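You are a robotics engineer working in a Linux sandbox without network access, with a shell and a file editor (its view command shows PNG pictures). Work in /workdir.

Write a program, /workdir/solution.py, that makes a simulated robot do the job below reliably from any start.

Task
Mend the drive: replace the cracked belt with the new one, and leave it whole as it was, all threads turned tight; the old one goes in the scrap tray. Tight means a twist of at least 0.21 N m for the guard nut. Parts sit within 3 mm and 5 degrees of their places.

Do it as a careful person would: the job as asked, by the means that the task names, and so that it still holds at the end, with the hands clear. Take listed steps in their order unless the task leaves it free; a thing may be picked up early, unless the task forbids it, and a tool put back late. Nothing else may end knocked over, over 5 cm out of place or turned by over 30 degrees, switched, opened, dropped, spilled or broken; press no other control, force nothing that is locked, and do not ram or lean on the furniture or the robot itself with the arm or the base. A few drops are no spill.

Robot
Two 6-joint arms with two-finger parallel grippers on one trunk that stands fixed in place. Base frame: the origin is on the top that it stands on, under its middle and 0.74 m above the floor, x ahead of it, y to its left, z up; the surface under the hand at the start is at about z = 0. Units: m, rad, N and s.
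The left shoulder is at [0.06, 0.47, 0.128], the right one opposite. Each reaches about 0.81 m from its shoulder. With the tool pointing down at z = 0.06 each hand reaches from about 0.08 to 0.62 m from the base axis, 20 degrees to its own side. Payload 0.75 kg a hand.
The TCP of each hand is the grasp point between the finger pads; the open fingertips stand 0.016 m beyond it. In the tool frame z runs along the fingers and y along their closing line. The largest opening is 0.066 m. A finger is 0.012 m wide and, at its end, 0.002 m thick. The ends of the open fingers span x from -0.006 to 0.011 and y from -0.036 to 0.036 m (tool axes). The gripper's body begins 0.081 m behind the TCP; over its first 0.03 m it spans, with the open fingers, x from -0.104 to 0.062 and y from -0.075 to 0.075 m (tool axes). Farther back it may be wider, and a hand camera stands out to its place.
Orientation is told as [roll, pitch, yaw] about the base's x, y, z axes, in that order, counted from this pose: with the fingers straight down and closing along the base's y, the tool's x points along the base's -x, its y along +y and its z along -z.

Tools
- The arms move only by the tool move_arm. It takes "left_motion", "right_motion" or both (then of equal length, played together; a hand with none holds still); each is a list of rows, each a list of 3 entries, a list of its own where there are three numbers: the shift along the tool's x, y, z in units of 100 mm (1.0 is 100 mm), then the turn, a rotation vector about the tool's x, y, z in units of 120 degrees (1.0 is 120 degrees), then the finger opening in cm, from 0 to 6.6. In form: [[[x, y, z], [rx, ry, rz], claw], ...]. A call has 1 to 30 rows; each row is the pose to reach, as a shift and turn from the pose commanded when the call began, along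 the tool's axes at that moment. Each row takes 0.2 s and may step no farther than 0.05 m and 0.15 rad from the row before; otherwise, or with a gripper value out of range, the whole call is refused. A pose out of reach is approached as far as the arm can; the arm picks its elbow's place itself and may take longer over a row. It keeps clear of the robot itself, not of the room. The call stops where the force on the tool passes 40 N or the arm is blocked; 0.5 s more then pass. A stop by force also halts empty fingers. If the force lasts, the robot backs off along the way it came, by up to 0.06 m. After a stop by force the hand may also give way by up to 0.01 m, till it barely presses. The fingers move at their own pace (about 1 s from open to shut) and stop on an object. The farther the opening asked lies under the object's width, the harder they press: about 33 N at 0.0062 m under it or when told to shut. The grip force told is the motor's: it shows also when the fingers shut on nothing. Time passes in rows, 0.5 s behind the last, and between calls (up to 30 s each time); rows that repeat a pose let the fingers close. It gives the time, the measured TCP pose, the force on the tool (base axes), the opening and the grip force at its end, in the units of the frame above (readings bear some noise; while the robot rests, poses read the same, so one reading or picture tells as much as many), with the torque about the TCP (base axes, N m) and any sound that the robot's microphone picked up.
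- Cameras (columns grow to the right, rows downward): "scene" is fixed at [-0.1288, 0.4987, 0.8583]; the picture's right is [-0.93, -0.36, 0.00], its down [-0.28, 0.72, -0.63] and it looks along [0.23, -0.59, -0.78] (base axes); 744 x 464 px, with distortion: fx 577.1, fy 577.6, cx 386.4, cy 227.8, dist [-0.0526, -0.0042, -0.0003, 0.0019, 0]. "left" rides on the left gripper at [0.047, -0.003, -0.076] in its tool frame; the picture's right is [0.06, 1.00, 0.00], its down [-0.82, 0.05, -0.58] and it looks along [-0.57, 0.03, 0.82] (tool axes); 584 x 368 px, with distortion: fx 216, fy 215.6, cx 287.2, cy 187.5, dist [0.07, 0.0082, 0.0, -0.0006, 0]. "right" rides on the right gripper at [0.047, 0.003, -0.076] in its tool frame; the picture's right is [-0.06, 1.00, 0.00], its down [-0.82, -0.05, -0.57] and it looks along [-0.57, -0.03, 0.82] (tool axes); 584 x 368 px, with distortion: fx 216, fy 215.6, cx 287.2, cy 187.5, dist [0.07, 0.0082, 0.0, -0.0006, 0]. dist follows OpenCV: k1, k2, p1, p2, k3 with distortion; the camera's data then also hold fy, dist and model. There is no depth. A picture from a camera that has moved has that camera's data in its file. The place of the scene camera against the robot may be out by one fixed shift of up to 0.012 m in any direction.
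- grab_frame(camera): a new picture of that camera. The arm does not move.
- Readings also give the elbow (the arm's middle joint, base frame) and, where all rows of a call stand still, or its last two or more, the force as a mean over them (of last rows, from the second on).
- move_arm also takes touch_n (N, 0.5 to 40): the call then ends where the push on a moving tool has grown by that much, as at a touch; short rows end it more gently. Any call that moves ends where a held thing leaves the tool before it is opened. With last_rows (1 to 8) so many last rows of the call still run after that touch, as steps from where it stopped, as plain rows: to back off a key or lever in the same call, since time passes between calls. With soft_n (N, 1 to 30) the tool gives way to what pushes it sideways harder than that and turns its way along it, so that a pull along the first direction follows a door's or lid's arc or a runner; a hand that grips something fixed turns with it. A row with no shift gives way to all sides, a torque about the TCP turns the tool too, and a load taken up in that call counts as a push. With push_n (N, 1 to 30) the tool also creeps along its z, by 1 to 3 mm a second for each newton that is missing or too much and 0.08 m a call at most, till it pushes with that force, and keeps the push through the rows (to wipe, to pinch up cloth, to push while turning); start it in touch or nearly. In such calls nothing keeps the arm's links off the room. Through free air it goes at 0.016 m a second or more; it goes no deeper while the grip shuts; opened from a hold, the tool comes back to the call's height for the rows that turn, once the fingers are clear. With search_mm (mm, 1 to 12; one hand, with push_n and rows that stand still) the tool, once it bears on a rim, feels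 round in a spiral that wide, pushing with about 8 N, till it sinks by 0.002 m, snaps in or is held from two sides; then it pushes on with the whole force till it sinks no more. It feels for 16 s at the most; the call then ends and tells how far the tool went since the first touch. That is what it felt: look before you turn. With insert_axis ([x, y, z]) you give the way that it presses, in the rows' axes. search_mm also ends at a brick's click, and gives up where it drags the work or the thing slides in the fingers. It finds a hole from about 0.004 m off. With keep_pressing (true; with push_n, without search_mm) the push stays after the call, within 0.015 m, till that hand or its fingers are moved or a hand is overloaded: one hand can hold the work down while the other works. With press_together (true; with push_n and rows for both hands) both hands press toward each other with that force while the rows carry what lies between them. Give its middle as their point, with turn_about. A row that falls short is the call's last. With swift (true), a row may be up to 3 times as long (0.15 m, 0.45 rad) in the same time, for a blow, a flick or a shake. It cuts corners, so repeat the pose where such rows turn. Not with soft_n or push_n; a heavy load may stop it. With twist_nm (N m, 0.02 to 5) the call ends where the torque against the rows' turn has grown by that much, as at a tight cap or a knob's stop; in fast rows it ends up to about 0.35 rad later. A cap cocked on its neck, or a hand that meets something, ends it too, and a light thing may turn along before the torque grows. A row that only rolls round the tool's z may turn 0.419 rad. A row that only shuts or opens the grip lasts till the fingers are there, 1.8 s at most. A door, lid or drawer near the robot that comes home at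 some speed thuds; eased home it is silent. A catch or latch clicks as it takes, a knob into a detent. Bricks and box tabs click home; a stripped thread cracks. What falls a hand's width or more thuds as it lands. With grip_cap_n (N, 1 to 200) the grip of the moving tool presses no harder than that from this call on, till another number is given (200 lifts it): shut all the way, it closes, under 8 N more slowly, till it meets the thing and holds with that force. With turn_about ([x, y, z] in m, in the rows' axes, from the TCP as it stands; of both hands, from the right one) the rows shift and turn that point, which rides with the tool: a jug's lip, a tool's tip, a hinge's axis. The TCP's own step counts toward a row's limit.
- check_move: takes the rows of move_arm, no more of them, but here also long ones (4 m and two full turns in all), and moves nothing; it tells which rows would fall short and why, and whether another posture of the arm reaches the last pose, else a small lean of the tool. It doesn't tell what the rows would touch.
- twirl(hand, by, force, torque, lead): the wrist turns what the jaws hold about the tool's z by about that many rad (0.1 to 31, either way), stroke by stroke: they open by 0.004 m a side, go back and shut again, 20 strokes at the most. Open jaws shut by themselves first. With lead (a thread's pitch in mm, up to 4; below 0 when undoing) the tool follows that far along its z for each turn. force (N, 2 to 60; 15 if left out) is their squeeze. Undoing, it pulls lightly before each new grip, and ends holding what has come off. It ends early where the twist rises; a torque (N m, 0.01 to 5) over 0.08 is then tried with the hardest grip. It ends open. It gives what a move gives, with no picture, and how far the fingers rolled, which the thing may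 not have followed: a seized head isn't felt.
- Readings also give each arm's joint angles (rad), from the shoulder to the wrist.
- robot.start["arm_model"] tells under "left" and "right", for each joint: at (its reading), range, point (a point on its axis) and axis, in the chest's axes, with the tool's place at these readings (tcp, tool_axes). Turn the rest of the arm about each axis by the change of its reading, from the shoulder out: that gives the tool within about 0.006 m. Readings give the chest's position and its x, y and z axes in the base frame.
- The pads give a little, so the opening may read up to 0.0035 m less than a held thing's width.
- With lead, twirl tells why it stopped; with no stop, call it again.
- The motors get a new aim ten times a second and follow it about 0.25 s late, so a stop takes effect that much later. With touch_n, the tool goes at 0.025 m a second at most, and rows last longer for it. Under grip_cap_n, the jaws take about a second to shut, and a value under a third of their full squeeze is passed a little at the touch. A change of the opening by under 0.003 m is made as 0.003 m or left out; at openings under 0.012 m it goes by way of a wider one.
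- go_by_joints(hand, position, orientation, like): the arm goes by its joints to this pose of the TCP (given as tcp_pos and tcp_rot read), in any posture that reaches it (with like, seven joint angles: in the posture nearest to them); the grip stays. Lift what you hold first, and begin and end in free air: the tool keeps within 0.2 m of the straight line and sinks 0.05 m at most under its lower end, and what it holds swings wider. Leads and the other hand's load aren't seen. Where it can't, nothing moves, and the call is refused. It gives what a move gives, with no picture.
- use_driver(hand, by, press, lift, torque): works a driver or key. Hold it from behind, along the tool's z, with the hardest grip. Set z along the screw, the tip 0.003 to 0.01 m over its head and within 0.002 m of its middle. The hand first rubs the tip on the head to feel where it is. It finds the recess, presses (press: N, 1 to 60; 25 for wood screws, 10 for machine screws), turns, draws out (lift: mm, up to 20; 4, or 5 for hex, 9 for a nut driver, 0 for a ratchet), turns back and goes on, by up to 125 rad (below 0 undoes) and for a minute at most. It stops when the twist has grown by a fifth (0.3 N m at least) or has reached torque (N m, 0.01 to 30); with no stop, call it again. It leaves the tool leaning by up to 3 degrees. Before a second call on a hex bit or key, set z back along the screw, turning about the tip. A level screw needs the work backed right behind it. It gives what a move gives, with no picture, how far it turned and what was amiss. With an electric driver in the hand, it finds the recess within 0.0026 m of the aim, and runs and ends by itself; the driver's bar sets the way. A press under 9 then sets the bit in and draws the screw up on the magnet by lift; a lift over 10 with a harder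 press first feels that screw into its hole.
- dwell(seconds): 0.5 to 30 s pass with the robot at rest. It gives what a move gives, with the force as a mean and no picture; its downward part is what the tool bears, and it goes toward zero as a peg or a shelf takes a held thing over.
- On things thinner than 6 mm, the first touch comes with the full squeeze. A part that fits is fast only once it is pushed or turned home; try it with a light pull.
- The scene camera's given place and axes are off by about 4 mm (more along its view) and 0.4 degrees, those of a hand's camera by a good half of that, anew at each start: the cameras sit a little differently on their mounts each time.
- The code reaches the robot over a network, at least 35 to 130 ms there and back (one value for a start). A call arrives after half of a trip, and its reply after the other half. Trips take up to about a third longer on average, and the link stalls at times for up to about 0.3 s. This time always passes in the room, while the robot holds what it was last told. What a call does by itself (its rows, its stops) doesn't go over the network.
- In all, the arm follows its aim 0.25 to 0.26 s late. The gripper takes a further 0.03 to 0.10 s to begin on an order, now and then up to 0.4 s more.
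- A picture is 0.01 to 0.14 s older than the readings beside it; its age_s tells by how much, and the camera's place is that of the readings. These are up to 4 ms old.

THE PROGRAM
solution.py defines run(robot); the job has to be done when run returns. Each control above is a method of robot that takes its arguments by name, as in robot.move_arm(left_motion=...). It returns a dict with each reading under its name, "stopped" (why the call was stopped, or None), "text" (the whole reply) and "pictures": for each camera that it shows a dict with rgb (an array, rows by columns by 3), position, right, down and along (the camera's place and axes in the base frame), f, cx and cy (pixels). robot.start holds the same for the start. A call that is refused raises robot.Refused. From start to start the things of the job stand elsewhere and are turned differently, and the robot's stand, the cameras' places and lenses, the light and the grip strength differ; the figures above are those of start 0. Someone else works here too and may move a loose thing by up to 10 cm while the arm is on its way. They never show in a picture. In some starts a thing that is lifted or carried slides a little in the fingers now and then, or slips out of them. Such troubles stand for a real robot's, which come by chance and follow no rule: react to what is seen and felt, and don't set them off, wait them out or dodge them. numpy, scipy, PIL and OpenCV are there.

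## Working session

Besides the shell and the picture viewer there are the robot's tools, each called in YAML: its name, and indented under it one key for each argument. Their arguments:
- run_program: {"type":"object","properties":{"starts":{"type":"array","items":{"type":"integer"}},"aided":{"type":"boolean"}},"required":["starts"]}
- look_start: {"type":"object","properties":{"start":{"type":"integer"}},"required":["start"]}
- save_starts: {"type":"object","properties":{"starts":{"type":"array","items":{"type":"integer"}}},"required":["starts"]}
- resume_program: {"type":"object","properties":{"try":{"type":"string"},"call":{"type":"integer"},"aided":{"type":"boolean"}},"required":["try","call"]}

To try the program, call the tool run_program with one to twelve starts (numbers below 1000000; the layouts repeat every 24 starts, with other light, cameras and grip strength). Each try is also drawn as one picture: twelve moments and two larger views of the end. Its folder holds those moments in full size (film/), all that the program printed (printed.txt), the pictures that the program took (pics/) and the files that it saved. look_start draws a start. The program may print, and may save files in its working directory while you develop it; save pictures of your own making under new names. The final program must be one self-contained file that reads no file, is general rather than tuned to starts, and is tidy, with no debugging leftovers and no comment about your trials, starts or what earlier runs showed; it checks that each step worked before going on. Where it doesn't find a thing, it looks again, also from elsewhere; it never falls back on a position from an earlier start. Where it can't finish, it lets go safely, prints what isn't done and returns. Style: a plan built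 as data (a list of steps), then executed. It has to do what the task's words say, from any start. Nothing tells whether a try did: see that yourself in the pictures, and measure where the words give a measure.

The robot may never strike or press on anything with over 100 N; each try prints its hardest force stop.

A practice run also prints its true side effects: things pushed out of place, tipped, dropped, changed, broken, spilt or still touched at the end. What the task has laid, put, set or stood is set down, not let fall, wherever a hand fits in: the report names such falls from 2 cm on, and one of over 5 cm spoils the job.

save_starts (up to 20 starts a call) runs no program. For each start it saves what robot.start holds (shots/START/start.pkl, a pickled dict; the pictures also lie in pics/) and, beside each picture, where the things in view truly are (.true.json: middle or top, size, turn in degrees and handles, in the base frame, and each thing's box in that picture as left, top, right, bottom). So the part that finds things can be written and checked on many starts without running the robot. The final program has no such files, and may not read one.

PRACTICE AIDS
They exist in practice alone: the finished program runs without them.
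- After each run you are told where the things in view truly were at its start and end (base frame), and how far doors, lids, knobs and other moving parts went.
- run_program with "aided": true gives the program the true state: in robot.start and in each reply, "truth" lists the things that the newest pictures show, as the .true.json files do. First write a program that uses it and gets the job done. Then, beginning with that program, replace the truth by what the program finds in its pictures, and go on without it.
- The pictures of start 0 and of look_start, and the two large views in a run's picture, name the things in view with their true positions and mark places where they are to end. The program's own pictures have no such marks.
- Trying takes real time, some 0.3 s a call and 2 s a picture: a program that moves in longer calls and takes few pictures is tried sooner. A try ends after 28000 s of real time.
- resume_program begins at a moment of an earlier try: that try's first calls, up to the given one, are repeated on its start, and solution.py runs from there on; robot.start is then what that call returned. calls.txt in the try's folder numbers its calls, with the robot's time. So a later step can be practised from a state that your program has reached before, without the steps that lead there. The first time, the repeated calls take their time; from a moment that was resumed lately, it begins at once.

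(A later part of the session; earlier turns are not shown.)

View /workdir/pics/m0.png

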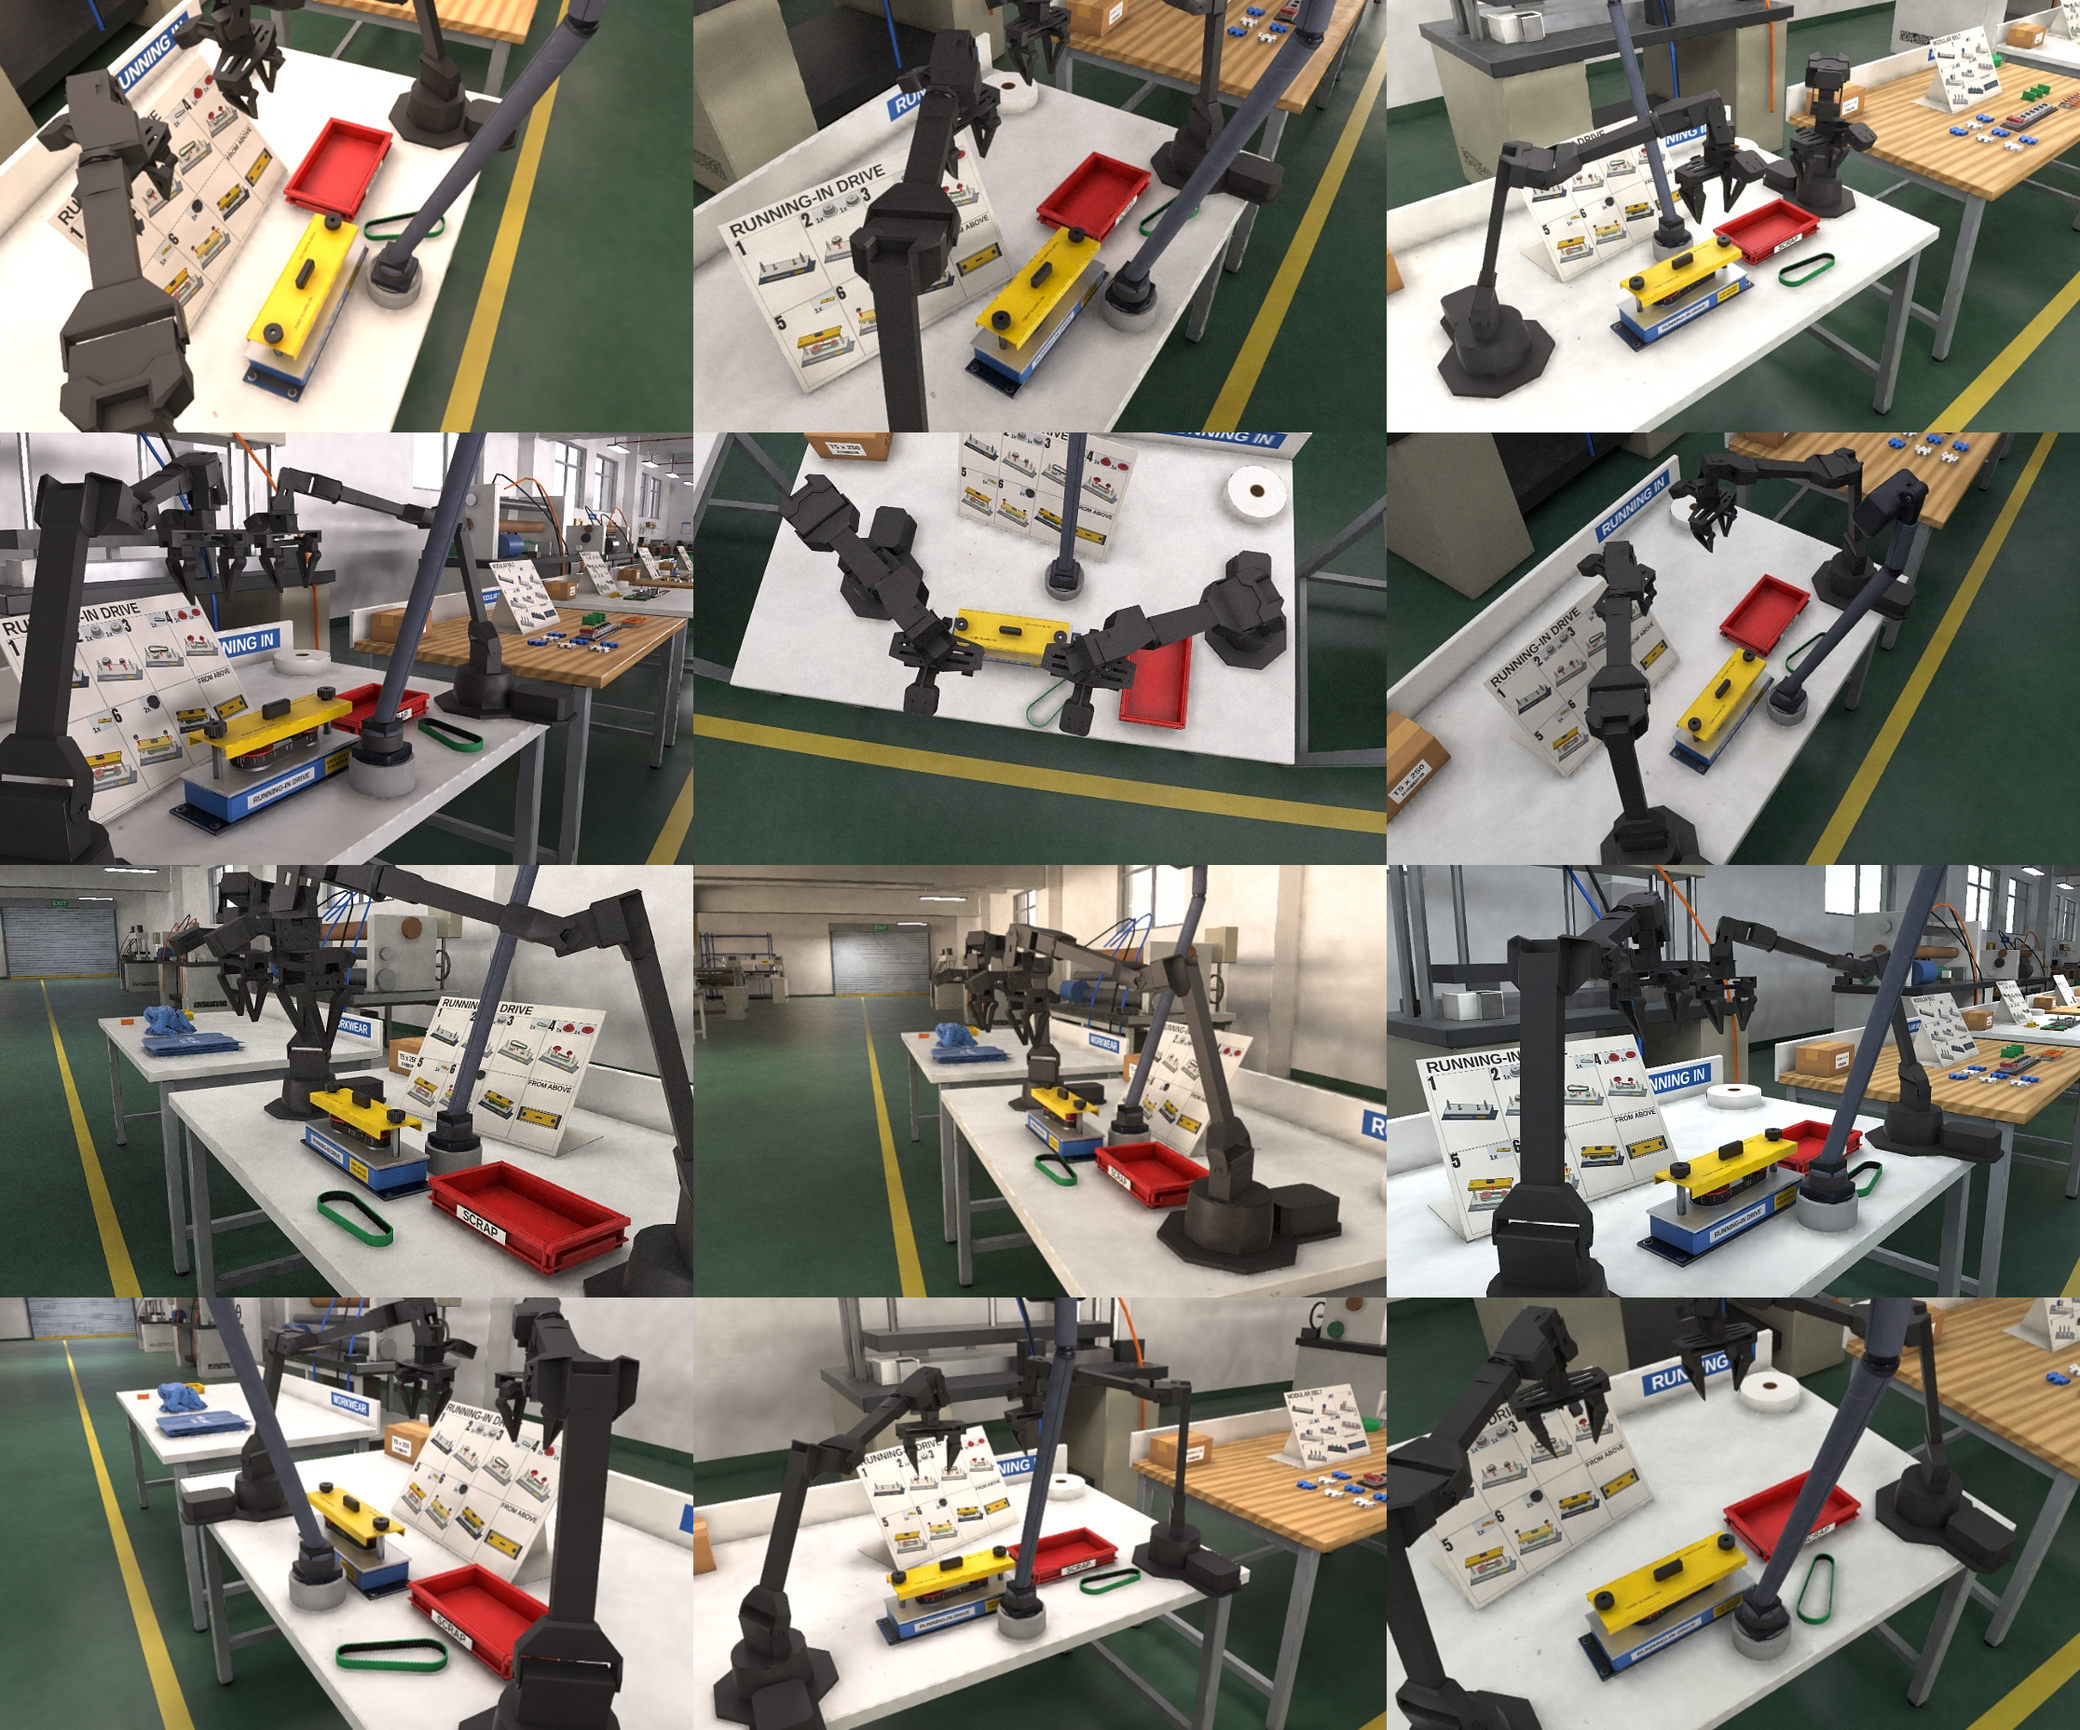

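View /workdir/pics/m1.png

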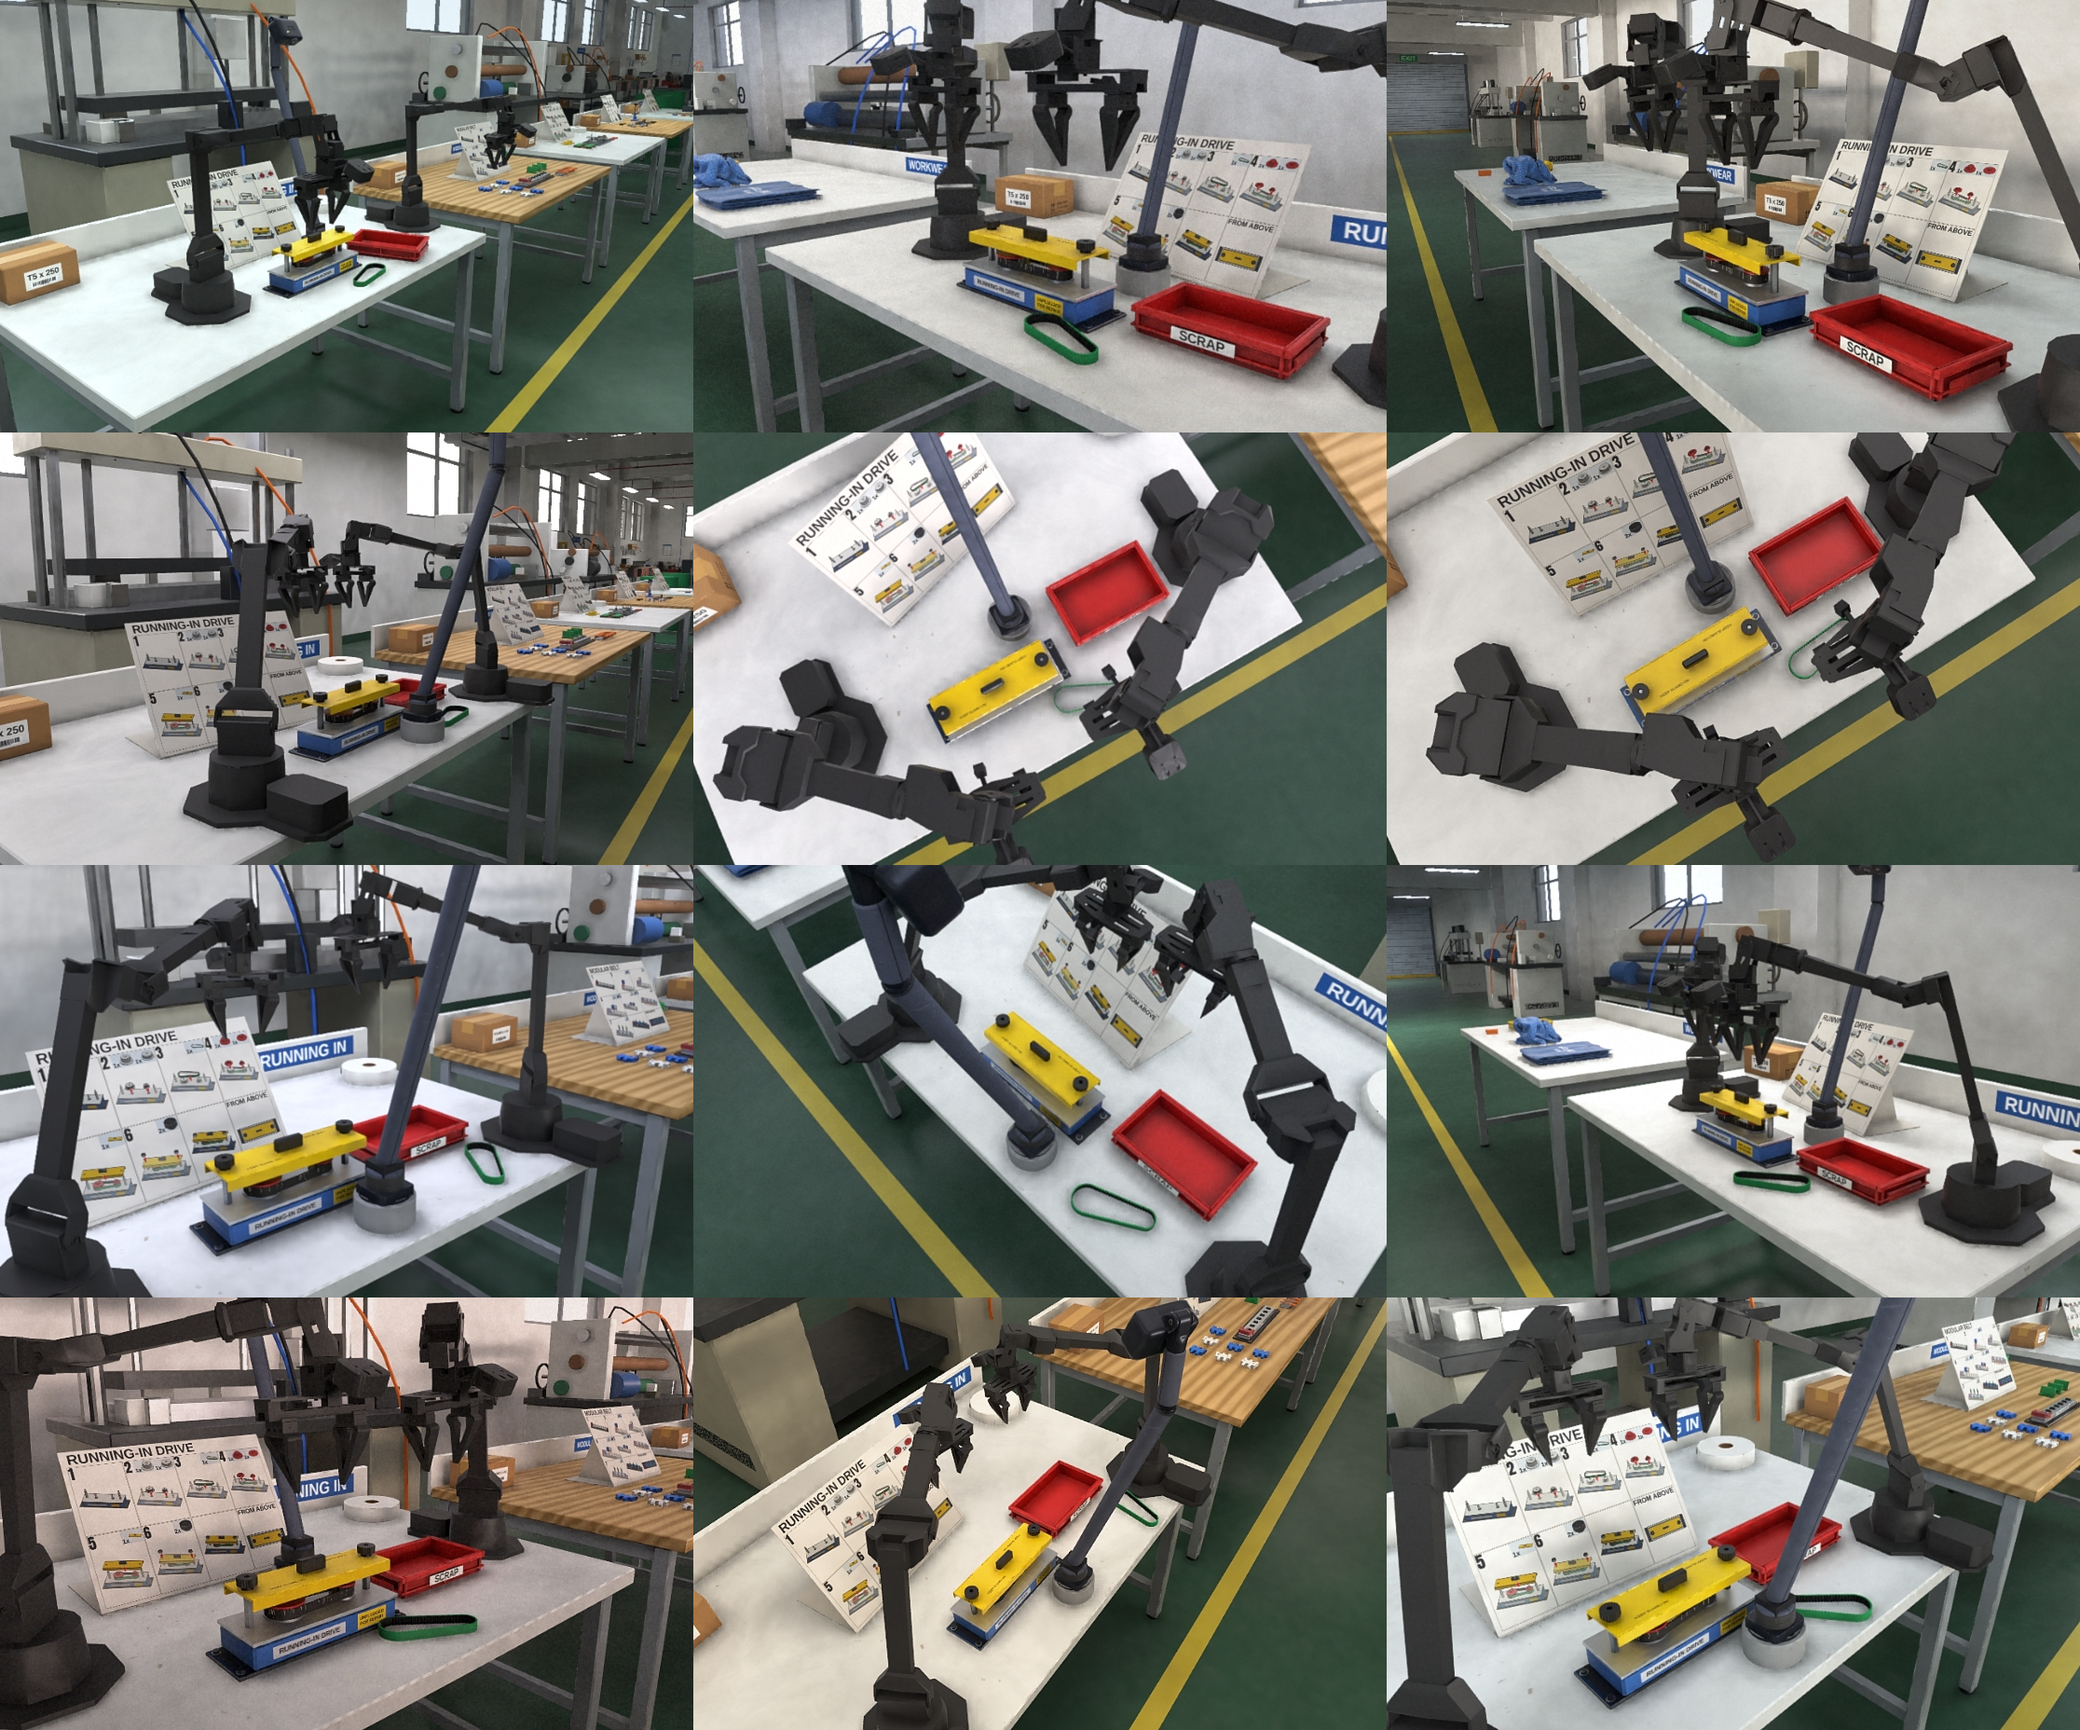

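```bash
cd /workdir; python3 -c "
import json,pickle
for s in range(24):
    d=pickle.load(open(f'shots/{s}/start.pkl','rb'))
    print('---',s,'cam',d['pictures']['scene']['position'],round(d['pictures']['scene']['f']),d['left_tcp_pos'],d['right_tcp_pos'], d['arm_model']['left']['point'][1], d['chest position'])
    seen=set()
    for c in ['scene','left','right']:
        for t in json.load(open(f'shots/{s}/pics/000_{c}.true.json'))['things']:
            k=(t['name'],str(t.get('centre')))
            if k in seen or 'top' in t or t['name']=='guard nut': continue
            seen.add(k)
            print('  ',t['name'],t.get('centre'),t['yaw'], (t['size'],t['foot_top_z']) if t['name'] not in ('new belt','belt guard','leaflet','scrap tray') else '',{a:b for a,b in t.items() if a not in ('name','centre','size','yaw','foot_top_z','box','tilt')} or '',end=';')
    print()
"

```

```text
--- 0 cam [-0.1288  0.4987  0.8583] 577 [0.3106, 0.1706, 0.2811] [0.2768, -0.0869, 0.2799] [0.06, 0.47, 0.0] [0.0001, 0.0, 0.128]
   new belt [0.023, -0.132, 0.008] 31.0  ;   belt guard [0.12, 0.1, 0.11] -90.0  ;   leaflet [0.397, 0.025, 0.133] -89.0  ;   scrap tray [0.195, -0.22, 0.023] -90.0  ;
--- 1 cam [-0.2437  0.6216  0.8365] 614 [0.2783, 0.0833, 0.28] [0.3082, -0.176, 0.3165] [0.06, 0.47, 0.0] [0.0, -0.0, 0.1279]
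   large toothed pulley [0.12, 0.152, 0.063] -90.0 ([0.064, 0.064, 0.021], [0.052, 0.073]) ;   new belt [0.041, -0.27, 0.008] 71.0  ;   belt guard [0.12, 0.1, 0.11] -90.0  ;   cracked belt [0.12, 0.101, 0.064] -90.0 ([0.162, 0.06, 0.015], [0.056, 0.071]) ;   leaflet [0.378, 0.21, 0.133] -109.0  ;   scrap tray [0.195, -0.22, 0.023] -90.0  ;
--- 2 cam [ 0.9809 -0.6558  0.8067] 614 [0.3224, 0.1482, 0.2804] [0.275, -0.0911, 0.2794] [0.06, 0.47, 0.0] [-0.0001, 0.0001, 0.1279]
   large toothed pulley [0.18, -0.152, 0.063] 90.0 ([0.064, 0.064, 0.021], [0.052, 0.073]) ;   small toothed pulley [0.18, -0.04, 0.063] 90.0 ([0.044, 0.044, 0.021], [0.052, 0.073]) ;   new belt [0.273, 0.191, 0.008] 85.0  ;   belt guard [0.18, -0.1, 0.11] 90.0  ;   large pulley flange [0.18, -0.152, 0.082] 90.0 ([0.064, 0.064, 0.018], [0.073, 0.091]) ;   cracked belt [0.18, -0.101, 0.064] 90.0 ([0.162, 0.06, 0.015], [0.056, 0.071]) ;   scrap tray [0.105, 0.22, 0.023] 90.0  ;
--- 3 cam [-0.4618  0.6501  0.3719] 614 [0.2765, 0.0878, 0.2795] [0.3226, -0.1468, 0.2799] [0.06, 0.47, 0.0] [-0.0001, 0.0001, 0.128]
   large toothed pulley [0.12, 0.152, 0.063] -90.0 ([0.064, 0.064, 0.021], [0.052, 0.073]) ;   small toothed pulley [0.12, 0.04, 0.063] -90.0 ([0.044, 0.044, 0.021], [0.052, 0.073]) ;   new belt [0.018, -0.237, 0.008] -22.0  ;   belt guard [0.12, 0.1, 0.11] -90.0  ;   large pulley flange [0.12, 0.152, 0.082] -90.0 ([0.064, 0.064, 0.018], [0.073, 0.091]) ;   small pulley flange [0.12, 0.04, 0.082] -90.0 ([0.044, 0.044, 0.018], [0.073, 0.091]) ;   cracked belt [0.12, 0.101, 0.064] -90.0 ([0.162, 0.06, 0.015], [0.056, 0.071]) ;   leaflet [0.351, 0.177, 0.133] -74.0  ;   scrap tray [0.195, -0.22, 0.023] -90.0  ;
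--- 4 cam [0.4608 0.0306 1.0918] 486 [0.2839, 0.0609, 0.2793] [0.3018, -0.1852, 0.2813] [0.06, 0.47, 0.0] [0.0002, 0.0002, 0.1281]
   new belt [0.303, 0.017, 0.008] 140.0  ;   belt guard [0.18, -0.1, 0.11] 90.0  ;   scrap tray [0.214, 0.249, 0.023] 179.0  ;
--- 5 cam [-0.3113  0.6934  1.2224] 614 [0.3216, 0.149, 0.2808] [0.3151, -0.1624, 0.2805] [0.06, 0.47, 0.0] [-0.0001, 0.0, 0.1279]
   new belt [0.035, -0.181, 0.008] -100.0  ;   belt guard [0.12, 0.1, 0.11] -90.0  ;   leaflet [0.419, 0.225, 0.133] -92.0  ;   scrap tray [0.195, -0.22, 0.023] -90.0  ;
--- 6 cam [0.6211 0.7512 0.3822] 614 [0.3307, 0.1279, 0.2799] [0.307, -0.1774, 0.2801] [0.06, 0.47, 0.0] [0.0, 0.0001, 0.1281]
   large toothed pulley [0.13, -0.152, 0.063] 90.0 ([0.064, 0.064, 0.021], [0.052, 0.073]) ;   small toothed pulley [0.13, -0.04, 0.063] 90.0 ([0.044, 0.044, 0.021], [0.052, 0.073]) ;   new belt [0.25, 0.092, 0.008] 92.0  ;   belt guard [0.13, -0.1, 0.11] 90.0  ;   large pulley flange [0.13, -0.152, 0.082] 90.0 ([0.064, 0.064, 0.018], [0.073, 0.091]) ;   small pulley flange [0.13, -0.04, 0.082] 90.0 ([0.044, 0.044, 0.018], [0.073, 0.091]) ;   cracked belt [0.13, -0.101, 0.064] 90.0 ([0.162, 0.06, 0.015], [0.056, 0.071]) ;   scrap tray [0.055, 0.22, 0.023] 90.0  ;
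--- 7 cam [0.5789 1.1652 0.4172] 614 [0.274, 0.0947, 0.28] [0.3061, -0.1781, 0.281] [0.06, 0.47, 0.0] [-0.0001, -0.0001, 0.1279]
   large toothed pulley [0.13, -0.152, 0.063] 90.0 ([0.064, 0.064, 0.021], [0.052, 0.073]) ;   small toothed pulley [0.13, -0.04, 0.063] 90.0 ([0.044, 0.044, 0.021], [0.052, 0.073]) ;   new belt [0.215, 0.1, 0.008] 91.0  ;   belt guard [0.13, -0.1, 0.11] 90.0  ;   large pulley flange [0.13, -0.152, 0.082] 90.0 ([0.064, 0.064, 0.018], [0.073, 0.091]) ;   small pulley flange [0.13, -0.04, 0.082] 90.0 ([0.044, 0.044, 0.018], [0.073, 0.091]) ;   cracked belt [0.13, -0.101, 0.064] 90.0 ([0.162, 0.06, 0.015], [0.056, 0.071]) ;   scrap tray [0.055, 0.22, 0.023] 90.0  ;
--- 8 cam [-0.4581  0.7429  0.4218] 614 [0.2616, 0.1263, 0.3031] [0.3301, -0.1294, 0.2795] [0.06, 0.47, 0.0] [-0.0001, -0.0002, 0.1279]
   large toothed pulley [0.12, 0.152, 0.063] -90.0 ([0.064, 0.064, 0.021], [0.052, 0.073]) ;   small toothed pulley [0.12, 0.04, 0.063] -90.0 ([0.044, 0.044, 0.021], [0.052, 0.073]) ;   new belt [0.032, -0.178, 0.008] -80.0  ;   belt guard [0.12, 0.1, 0.11] -90.0  ;   large pulley flange [0.12, 0.152, 0.082] -90.0 ([0.064, 0.064, 0.018], [0.073, 0.091]) ;   small pulley flange [0.12, 0.04, 0.082] -90.0 ([0.044, 0.044, 0.018], [0.073, 0.091]) ;   cracked belt [0.12, 0.101, 0.064] -90.0 ([0.162, 0.06, 0.015], [0.056, 0.071]) ;   leaflet [0.447, 0.209, 0.133] -95.0  ;   scrap tray [0.195, -0.22, 0.023] -90.0  ;
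--- 9 cam [-0.3184 -0.7418  0.4806] 567 [0.2732, 0.0977, 0.2807] [0.3256, -0.1396, 0.2801] [0.06, 0.47, 0.0] [0.0, 0.0, 0.1279]
   large toothed pulley [0.12, 0.152, 0.063] -90.0 ([0.064, 0.064, 0.021], [0.052, 0.073]) ;   small toothed pulley [0.12, 0.04, 0.063] -90.0 ([0.044, 0.044, 0.021], [0.052, 0.073]) ;   new belt [0.019, -0.214, 0.008] 153.0  ;   belt guard [0.12, 0.1, 0.11] -90.0  ;   large pulley flange [0.12, 0.152, 0.082] -90.0 ([0.064, 0.064, 0.018], [0.073, 0.091]) ;   small pulley flange [0.12, 0.04, 0.082] -90.0 ([0.044, 0.044, 0.018], [0.073, 0.091]) ;   cracked belt [0.12, 0.101, 0.064] -90.0 ([0.162, 0.06, 0.015], [0.056, 0.071]) ;   leaflet [0.411, 0.06, 0.133] -92.0  ;   scrap tray [0.195, -0.22, 0.023] -90.0  ;
--- 10 cam [-0.8827  0.4627  0.6789] 614 [0.2827, 0.0662, 0.2795] [0.2904, -0.2028, 0.2815] [0.06, 0.47, 0.0] [-0.0001, -0.0, 0.1281]
   large toothed pulley [0.12, 0.152, 0.063] -90.0 ([0.064, 0.064, 0.021], [0.052, 0.073]) ;   small toothed pulley [0.12, 0.04, 0.063] -90.0 ([0.044, 0.044, 0.021], [0.052, 0.073]) ;   new belt [0.048, -0.264, 0.008] -93.0  ;   belt guard [0.12, 0.1, 0.11] -90.0  ;   large pulley flange [0.12, 0.152, 0.082] -90.0 ([0.064, 0.064, 0.018], [0.073, 0.091]) ;   small pulley flange [0.12, 0.04, 0.082] -90.0 ([0.044, 0.044, 0.018], [0.073, 0.091]) ;   cracked belt [0.12, 0.101, 0.064] -90.0 ([0.162, 0.06, 0.015], [0.056, 0.071]) ;   scrap tray [0.195, -0.22, 0.023] -90.0  ;   leaflet [0.505, -0.019, 0.133] -73.0  ;
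--- 11 cam [-0.4594  0.3567  0.8021] 614 [0.3189, 0.1545, 0.2802] [0.328, -0.1341, 0.28] [0.06, 0.47, 0.0] [0.0001, 0.0001, 0.1279]
   large toothed pulley [0.12, 0.152, 0.063] -90.0 ([0.064, 0.064, 0.021], [0.052, 0.073]) ;   small toothed pulley [0.12, 0.04, 0.063] -90.0 ([0.044, 0.044, 0.021], [0.052, 0.073]) ;   new belt [0.024, -0.146, 0.008] -50.0  ;   belt guard [0.12, 0.1, 0.11] -90.0  ;   large pulley flange [0.12, 0.152, 0.082] -90.0 ([0.064, 0.064, 0.018], [0.073, 0.091]) ;   cracked belt [0.12, 0.101, 0.064] -90.0 ([0.162, 0.06, 0.015], [0.056, 0.071]) ;   leaflet [0.47, 0.204, 0.133] -77.0  ;   scrap tray [0.195, -0.22, 0.023] -90.0  ;
--- 12 cam [ 1.1667 -1.3019  0.6105] 614 [0.3969, 0.4696, 0.2765] [0.4047, -0.4277, 0.2819] [0.06, 0.47, 0.0] [-0.0001, -0.0001, 0.128]
   large toothed pulley [0.13, -0.202, 0.063] 90.0 ([0.064, 0.064, 0.021], [0.052, 0.073]) ;   small toothed pulley [0.13, -0.09, 0.063] 90.0 ([0.044, 0.044, 0.021], [0.052, 0.073]) ;   new belt [0.25, -0.052, 0.008] -76.0  ;   belt guard [0.13, -0.15, 0.11] 90.0  ;   large pulley flange [0.13, -0.202, 0.082] 90.0 ([0.064, 0.064, 0.018], [0.073, 0.091]) ;   cracked belt [0.13, -0.151, 0.064] 90.0 ([0.162, 0.06, 0.015], [0.056, 0.071]) ;
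--- 13 cam [0.8463 0.569  0.3585] 614 [0.3293, 0.1324, 0.2797] [0.3117, -0.1689, 0.2806] [0.06, 0.47, 0.0] [-0.0, -0.0, 0.128]
   large toothed pulley [0.18, -0.152, 0.063] 90.0 ([0.064, 0.064, 0.021], [0.052, 0.073]) ;   small toothed pulley [0.18, -0.04, 0.063] 90.0 ([0.044, 0.044, 0.021], [0.052, 0.073]) ;   new belt [0.276, 0.047, 0.008] 73.0  ;   belt guard [0.18, -0.1, 0.11] 90.0  ;   large pulley flange [0.18, -0.152, 0.082] 90.0 ([0.064, 0.064, 0.018], [0.073, 0.091]) ;   small pulley flange [0.18, -0.04, 0.082] 90.0 ([0.044, 0.044, 0.018], [0.073, 0.091]) ;   cracked belt [0.18, -0.101, 0.064] 90.0 ([0.162, 0.06, 0.015], [0.056, 0.071]) ;   scrap tray [0.105, 0.22, 0.023] 90.0  ;
--- 14 cam [0.6998 0.723  0.3534] 614 [0.283, 0.0662, 0.28] [0.2895, -0.2046, 0.2813] [0.06, 0.47, 0.0] [-0.0, -0.0, 0.128]
   large toothed pulley [0.18, -0.152, 0.063] 90.0 ([0.064, 0.064, 0.021], [0.052, 0.073]) ;   small toothed pulley [0.18, -0.04, 0.063] 90.0 ([0.044, 0.044, 0.021], [0.052, 0.073]) ;   new belt [0.273, -0.007, 0.008] -78.0  ;   belt guard [0.18, -0.1, 0.11] 90.0  ;   large pulley flange [0.18, -0.152, 0.082] 90.0 ([0.064, 0.064, 0.018], [0.073, 0.091]) ;   small pulley flange [0.18, -0.04, 0.082] 90.0 ([0.044, 0.044, 0.018], [0.073, 0.091]) ;   cracked belt [0.18, -0.101, 0.064] 90.0 ([0.162, 0.06, 0.015], [0.056, 0.071]) ;   scrap tray [0.105, 0.22, 0.023] 90.0  ;
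--- 15 cam [-0.6371  1.0837  0.4072] 614 [0.2772, 0.0877, 0.2796] [0.3152, -0.1624, 0.2799] [0.06, 0.47, 0.0] [-0.0, 0.0001, 0.1282]
   large toothed pulley [0.12, 0.152, 0.063] -90.0 ([0.064, 0.064, 0.021], [0.052, 0.073]) ;   small toothed pulley [0.12, 0.04, 0.063] -90.0 ([0.044, 0.044, 0.021], [0.052, 0.073]) ;   new belt [0.018, -0.171, 0.008] 100.0  ;   belt guard [0.12, 0.1, 0.11] -90.0  ;   large pulley flange [0.12, 0.152, 0.082] -90.0 ([0.064, 0.064, 0.018], [0.073, 0.091]) ;   small pulley flange [0.12, 0.04, 0.082] -90.0 ([0.044, 0.044, 0.018], [0.073, 0.091]) ;   cracked belt [0.12, 0.101, 0.064] -90.0 ([0.162, 0.06, 0.015], [0.056, 0.071]) ;   leaflet [0.401, 0.224, 0.133] -100.0  ;   scrap tray [0.195, -0.22, 0.023] -90.0  ;
--- 16 cam [ 0.2529 -0.0224  1.0389] 495 [0.2783, 0.0827, 0.2796] [0.3143, -0.1644, 0.2802] [0.06, 0.47, 0.0] [0.0, 0.0001, 0.128]
   new belt [0.239, 0.073, 0.008] 70.0  ;   belt guard [0.13, -0.1, 0.11] 90.0  ;   scrap tray [0.055, 0.22, 0.023] 90.0  ;
--- 17 cam [ 0.323  -0.1045  1.0365] 559 [0.2729, 0.0992, 0.2799] [0.3239, -0.1425, 0.2801] [0.06, 0.47, 0.0] [-0.0002, 0.0001, 0.1282]
   new belt [0.218, 0.13, 0.008] 100.0  ;   belt guard [0.13, -0.1, 0.11] 90.0  ;   scrap tray [0.055, 0.22, 0.023] 90.0  ;
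--- 18 cam [-0.6195  0.5296  0.4848] 614 [0.2784, 0.083, 0.2799] [0.2834, -0.2125, 0.3299] [0.06, 0.47, 0.0] [0.0003, 0.0001, 0.128]
   large toothed pulley [0.12, 0.152, 0.063] -90.0 ([0.064, 0.064, 0.021], [0.052, 0.073]) ;   small toothed pulley [0.12, 0.04, 0.063] -90.0 ([0.044, 0.044, 0.021], [0.052, 0.073]) ;   new belt [0.022, -0.276, 0.008] 142.0  ;   belt guard [0.12, 0.1, 0.11] -90.0  ;   large pulley flange [0.12, 0.152, 0.082] -90.0 ([0.064, 0.064, 0.018], [0.073, 0.091]) ;   small pulley flange [0.12, 0.04, 0.082] -90.0 ([0.044, 0.044, 0.018], [0.073, 0.091]) ;   cracked belt [0.12, 0.101, 0.064] -90.0 ([0.162, 0.06, 0.015], [0.056, 0.071]) ;   leaflet [0.378, 0.198, 0.133] -85.0  ;   scrap tray [0.195, -0.22, 0.023] -90.0  ;
--- 19 cam [-0.3099 -0.384   0.9453] 566 [0.2782, 0.0828, 0.2806] [0.2705, -0.1054, 0.3087] [0.06, 0.47, 0.0] [-0.0, 0.0, 0.1277]
   large toothed pulley [0.12, 0.152, 0.063] -90.0 ([0.064, 0.064, 0.021], [0.052, 0.073]) ;   new belt [0.019, -0.198, 0.008] -65.0  ;   belt guard [0.12, 0.1, 0.11] -90.0  ;   cracked belt [0.12, 0.101, 0.064] -90.0 ([0.162, 0.06, 0.015], [0.056, 0.071]) ;   leaflet [0.411, 0.184, 0.133] -98.0  ;   scrap tray [0.195, -0.22, 0.023] -90.0  ;
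--- 20 cam [0.9478 0.989  0.4902] 614 [0.3283, 0.1343, 0.2805] [0.2729, -0.099, 0.28] [0.06, 0.47, 0.0] [-0.0001, -0.0002, 0.128]
   large toothed pulley [0.18, -0.152, 0.063] 90.0 ([0.064, 0.064, 0.021], [0.052, 0.073]) ;   small toothed pulley [0.18, -0.04, 0.063] 90.0 ([0.044, 0.044, 0.021], [0.052, 0.073]) ;   new belt [0.27, 0.13, 0.008] -52.0  ;   belt guard [0.18, -0.1, 0.11] 90.0  ;   large pulley flange [0.18, -0.152, 0.082] 90.0 ([0.064, 0.064, 0.018], [0.073, 0.091]) ;   small pulley flange [0.18, -0.04, 0.082] 90.0 ([0.044, 0.044, 0.018], [0.073, 0.091]) ;   cracked belt [0.18, -0.101, 0.064] 90.0 ([0.162, 0.06, 0.015], [0.056, 0.071]) ;   scrap tray [0.105, 0.22, 0.023] 90.0  ;
--- 21 cam [ 0.8469 -0.5871  0.4152] 614 [0.2848, 0.0576, 0.28] [0.305, -0.1808, 0.2802] [0.06, 0.47, 0.0] [-0.0001, -0.0002, 0.128]
   large toothed pulley [0.18, -0.152, 0.063] 90.0 ([0.064, 0.064, 0.021], [0.052, 0.073]) ;   small toothed pulley [0.18, -0.04, 0.063] 90.0 ([0.044, 0.044, 0.021], [0.052, 0.073]) ;   new belt [0.287, 0.05, 0.008] 58.0  ;   belt guard [0.18, -0.1, 0.11] 90.0  ;   large pulley flange [0.18, -0.152, 0.082] 90.0 ([0.064, 0.064, 0.018], [0.073, 0.091]) ;   small pulley flange [0.18, -0.04, 0.082] 90.0 ([0.044, 0.044, 0.018], [0.073, 0.091]) ;   cracked belt [0.18, -0.101, 0.064] 90.0 ([0.162, 0.06, 0.015], [0.056, 0.071]) ;   scrap tray [0.105, 0.22, 0.023] 90.0  ;
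--- 22 cam [-0.439   0.7369  1.0849] 614 [0.2787, 0.0814, 0.2797] [0.3015, -0.1861, 0.2806] [0.06, 0.47, 0.0] [0.0, -0.0001, 0.1281]
   large toothed pulley [0.12, 0.152, 0.063] -90.0 ([0.064, 0.064, 0.021], [0.052, 0.073]) ;   new belt [0.011, -0.321, 0.008] 165.0  ;   belt guard [0.12, 0.1, 0.11] -90.0  ;   cracked belt [0.12, 0.101, 0.064] -90.0 ([0.162, 0.06, 0.015], [0.056, 0.071]) ;   leaflet [0.441, 0.184, 0.133] -85.0  ;   scrap tray [0.195, -0.22, 0.023] -90.0  ;
--- 23 cam [-0.4749  0.5332  0.6223] 614 [0.3293, 0.1325, 0.279] [0.2804, -0.0745, 0.2794] [0.06, 0.47, 0.0] [0.0, 0.0001, 0.1281]
   large toothed pulley [0.12, 0.152, 0.063] -90.0 ([0.064, 0.064, 0.021], [0.052, 0.073]) ;   small toothed pulley [0.12, 0.04, 0.063] -90.0 ([0.044, 0.044, 0.021], [0.052, 0.073]) ;   new belt [0.003, -0.135, 0.008] 42.0  ;   belt guard [0.12, 0.1, 0.11] -90.0  ;   large pulley flange [0.12, 0.152, 0.082] -90.0 ([0.064, 0.064, 0.018], [0.073, 0.091]) ;   cracked belt [0.12, 0.101, 0.064] -90.0 ([0.162, 0.06, 0.015], [0.056, 0.071]) ;   leaflet [0.412, 0.093, 0.133] -92.0  ;   scrap tray [0.195, -0.22, 0.023] -90.0  ;
```

```bash
mkdir -p /workdir/dev; cd /workdir; cat > dev/lib0.py <<'EOF'
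import numpy as np, time, pickle
from scipy.spatial.transform import Rotation as Rot
R0=np.diag([-1.,1.,-1.])
def rpy2R(r): return Rot.from_euler('xyz',r).as_matrix()@R0
def R2rpy(R): return Rot.from_matrix(R@R0).as_euler('xyz')
class Arm:
    def __init__(s,robot,side):
        s.r=robot; s.side=side; s.last=robot.start; s.sync(); s.claw=s.last[side+'_finger_gap']*100
        s.claw=min(s.claw,6.6)
    def pose(s): return np.array(s.last[s.side+'_tcp_pos']),rpy2R(s.last[s.side+'_tcp_rot'])
    def sync(s): s.p,s.R=s.pose()
    def go(s,p,rpy=None,claw=None,step=0.04,hold=0,**kw):
        p=np.array(p,float); R=s.R if rpy is None else (rpy2R(rpy) if np.ndim(rpy)==1 else rpy)
        if claw is not None: s.claw=claw
        d=s.R.T@(p-s.p); rv=Rot.from_matrix(s.R.T@R).as_rotvec()
        n=int(max(1,np.ceil(np.linalg.norm(d)/step),np.ceil(np.linalg.norm(rv)/0.14)))
        rows=[[list(d*k/n*10),list(rv*k/n/np.radians(120)),s.claw] for k in range(1,n+1)]
        rows+=[rows[-1]]*hold
        t=time.time()
        s.last=s.r.move_arm(**{s.side+'_motion':rows},**kw)
        s.p,s.R=p,R
        q,Q=s.pose()
        print(s.side,'go',p.round(4),'err',((q-p)*1000).round(1),np.degrees(Rot.from_matrix(Q@R.T).as_rotvec()).round(1),'F',s.last[s.side+'_wrist_force'],'T',s.last[s.side+'_torque'],'gap',s.last[s.side+'_finger_gap'],'stop',s.last['stopped'],list(s.last.get('pictures',{})),'t',s.last['clock'],round(time.time()-t,2))
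        return s.last
EOF
cat dev/lib0.py > solution.py; cat >> solution.py <<'EOF'
def run(robot):
    print([a for a in dir(robot) if not a.startswith('_')])
    L=Arm(robot,'left'); Rr=Arm(robot,'right')
    r=Rr.go([0.25,-0.15,0.30],[0,0,0]); print(r['text']); print(r.keys())
    r=L.go([0.15,0.17,0.26],[0,0,0]); 
    r=robot.grab_frame(camera='left'); print(r['text'],r.keys(), r.get('truth'))
    r=L.go([0.14,0.212,0.20],[0,0,0]); 
    r=robot.grab_frame(camera='left')
    r=L.go([0.12,0.22,0.20],[0,0,-np.pi/2]); 
    r=robot.grab_frame(camera='left')
    r=L.go([0.12,0.33,0.12],[0,0,-np.pi/2]); 
    r=robot.grab_frame(camera='left')
    r=L.go([0.12,0.33,0.3],[0,0,-np.pi/2]); 
    r=Rr.go([0.29,-0.06,0.25],[0,0,0]); 
    r=robot.grab_frame(camera='right')
    r=Rr.go([0.27,-0.06,0.16],[0,0,0]); 
    r=robot.grab_frame(camera='right')
    r=robot.grab_frame(camera='scene')
EOF
```

```text
(no output)
```

run_program:
  starts: [0]
  aided: true

```text
start 0: the program ran to its end; ended at 12 s after 15 calls; force stops 0; side effects: none; picture: runs/004_start0/film.png
truly, at the start (base frame, m): new belt middle [0.023, -0.132, 0.008], turned 31.0 degrees; belt guard middle [0.12, 0.1, 0.11], turned -90.0 degrees; guard nut middle [0.12, 0.212, 0.117], turned -90.0 degrees; guard nut middle [0.12, -0.012, 0.117], turned -90.0 degrees; scrap tray top [0.195, -0.22, 0.008], turned 90.0 degrees; leaflet middle [0.397, 0.025, 0.133], turned -89.0 degrees; scrap tray middle [0.195, -0.22, 0.023], turned -90.0 degrees
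truly, at the end (base frame, m): large toothed pulley middle [0.12, 0.152, 0.063], turned -90.0 degrees; new belt middle [0.023, -0.132, 0.008], turned 31.0 degrees; belt guard middle [0.12, 0.1, 0.11], turned -90.0 degrees; large pulley flange middle [0.12, 0.152, 0.082], turned -90.0 degrees; guard nut middle [0.12, 0.212, 0.117], turned -90.0 degrees; guard nut middle [0.12, -0.012, 0.117], turned -90.0 degrees; cracked belt middle [0.12, 0.101, 0.064], turned -90.0 degrees; scrap tray top [0.195, -0.22, 0.008], turned 90.0 degrees; leaflet middle [0.397, 0.025, 0.133], turned -89.0 degrees; scrap tray middle [0.195, -0.22, 0.023], turned -90.0 degrees
n: [0.0001, 0.0, 0.128]
chest axes: [[1.0, 0.0, 0.0], [0.0, 1.0, 0.0], [0.0, 0.0, 1.0]]
dict_keys(['stopped', 'text', 'clock', 'left_tcp_pos', 'left_tcp_rot', 'left_wrist_force', 'left_torque', 'left_finger_gap', 'left_gripper_force', 'left_joint angles', 'left_elbow', 'right_tcp_pos', 'right_tcp_rot', 'right_wrist_force', 'right_torque', 'right_finger_gap', 'right_gripper_force', 'right_joint angles', 'right_elbow', "right joints allow a turn about the tool's z of", 'chest position', 'chest axes', 'truth', 'pictures'])
left go [0.15 0.17 0.26] err [ 3.3 -3.5 -5.4] [ 1.2  0.1 -0.1] F [2.3, -4.6, 2.9] T [0.14, 0.04, -0.01] gap 0.0659 stop None [] t 2.6 1.57
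taken dict_keys(['stopped', 'text', 'taken', 'truth', 'pictures']) [{'name': 'new belt', 'centre': [0.023, -0.132, 0.008], 'size': [0.162, 0.06, 0.015], 'yaw': 31.0, 'tilt': 0, 'foot_top_z': [0.0, 0.015]}, {'name': 'belt guard', 'centre': [0.12, 0.1, 0.11], 'size': [0.256, 0.082, 0.04], 'yaw': -90.0, 'tilt': 0, 'foot_top_z': [0.09, 0.13]}, {'name': 'guard nut', 'centre': [0.12, 0.212, 0.117], 'size': [0.03, 0.03, 0.018], 'yaw': -90.0, 'tilt': 0, 'foot_top_z': [0.108, 0.126]}, {'name': 'guard nut', 'centre': [0.12, -0.012, 0.117], 'size': [0.03, 0.03, 0.018], 'yaw': -90.0, 'tilt': 0, 'foot_top_z': [0.108, 0.126]}, {'name': 'scrap tray', 'top': [0.195, -0.22, 0.008], 'size': [0.196, 0.106], 'yaw': 90.0}, {'name': 'scrap tray', 'centre': [0.195, -0.22, 0.023], 'size': [0.24, 0.15, 0.045], 'yaw': -90.0, 'tilt': 0, 'foot_top_z': [0.0, 0.045]}, {'name': 'leaflet', 'centre': [0.397, 0.025, 0.133], 'size': [0.42, 0.193, 0.265], 'yaw': -89.0, 'tilt': 0, 'foot_top_z': [0.0, 0.265]}]
left go [0.14  0.212 0.2  ] err [ 0.9 -2.3 -0.6] [0.8 0.  0. ] F [1.2, -4.3, 1.3] T [0.11, 0.05, 0.01] gap 0.0659 stop None [] t 3.6 1.23
left go [0.12 0.22 0.2 ] err [ 0.4 -2.3 -3.1] [ 0.4 -0.2  0.4] F [1.0, -4.2, 1.7] T [0.07, 0.04, 0.01] gap 0.0659 stop None [] t 6.7 2.97
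left go [0.12 0.33 0.12] err [ 1.  -2.9 -0.1] [-0.  -0.3 -0. ] F [1.4, -3.5, 2.1] T [0.15, 0.02, -0.03] gap 0.0659 stop None [] t 8.1 1.61
left go [0.12 0.33 0.3 ] err [-2.5  3.9  0.5] [-0.9 -0.7  0.1] F [-0.9, 2.2, -3.1] T [-0.08, -0.09, 0.02] gap 0.0659 stop None [] t 9.7 1.84
right go [ 0.29 -0.06  0.25] err [-2.4 -3.8  3.3] [ 0.4 -0.2 -0.2] F [-3.4, -6.5, -4.2] T [0.08, -0.03, 0.0] gap 0.0659 stop None [] t 11.0 1.57
right go [ 0.27 -0.06  0.16] err [  0.2   0.2 -13.2] [-1.3  0.6 -0.2] F [4.8, 6.3, 1.8] T [-0.09, 0.01, 0.02] gap 0.0659 stop None [] t 12.2 1.51
```

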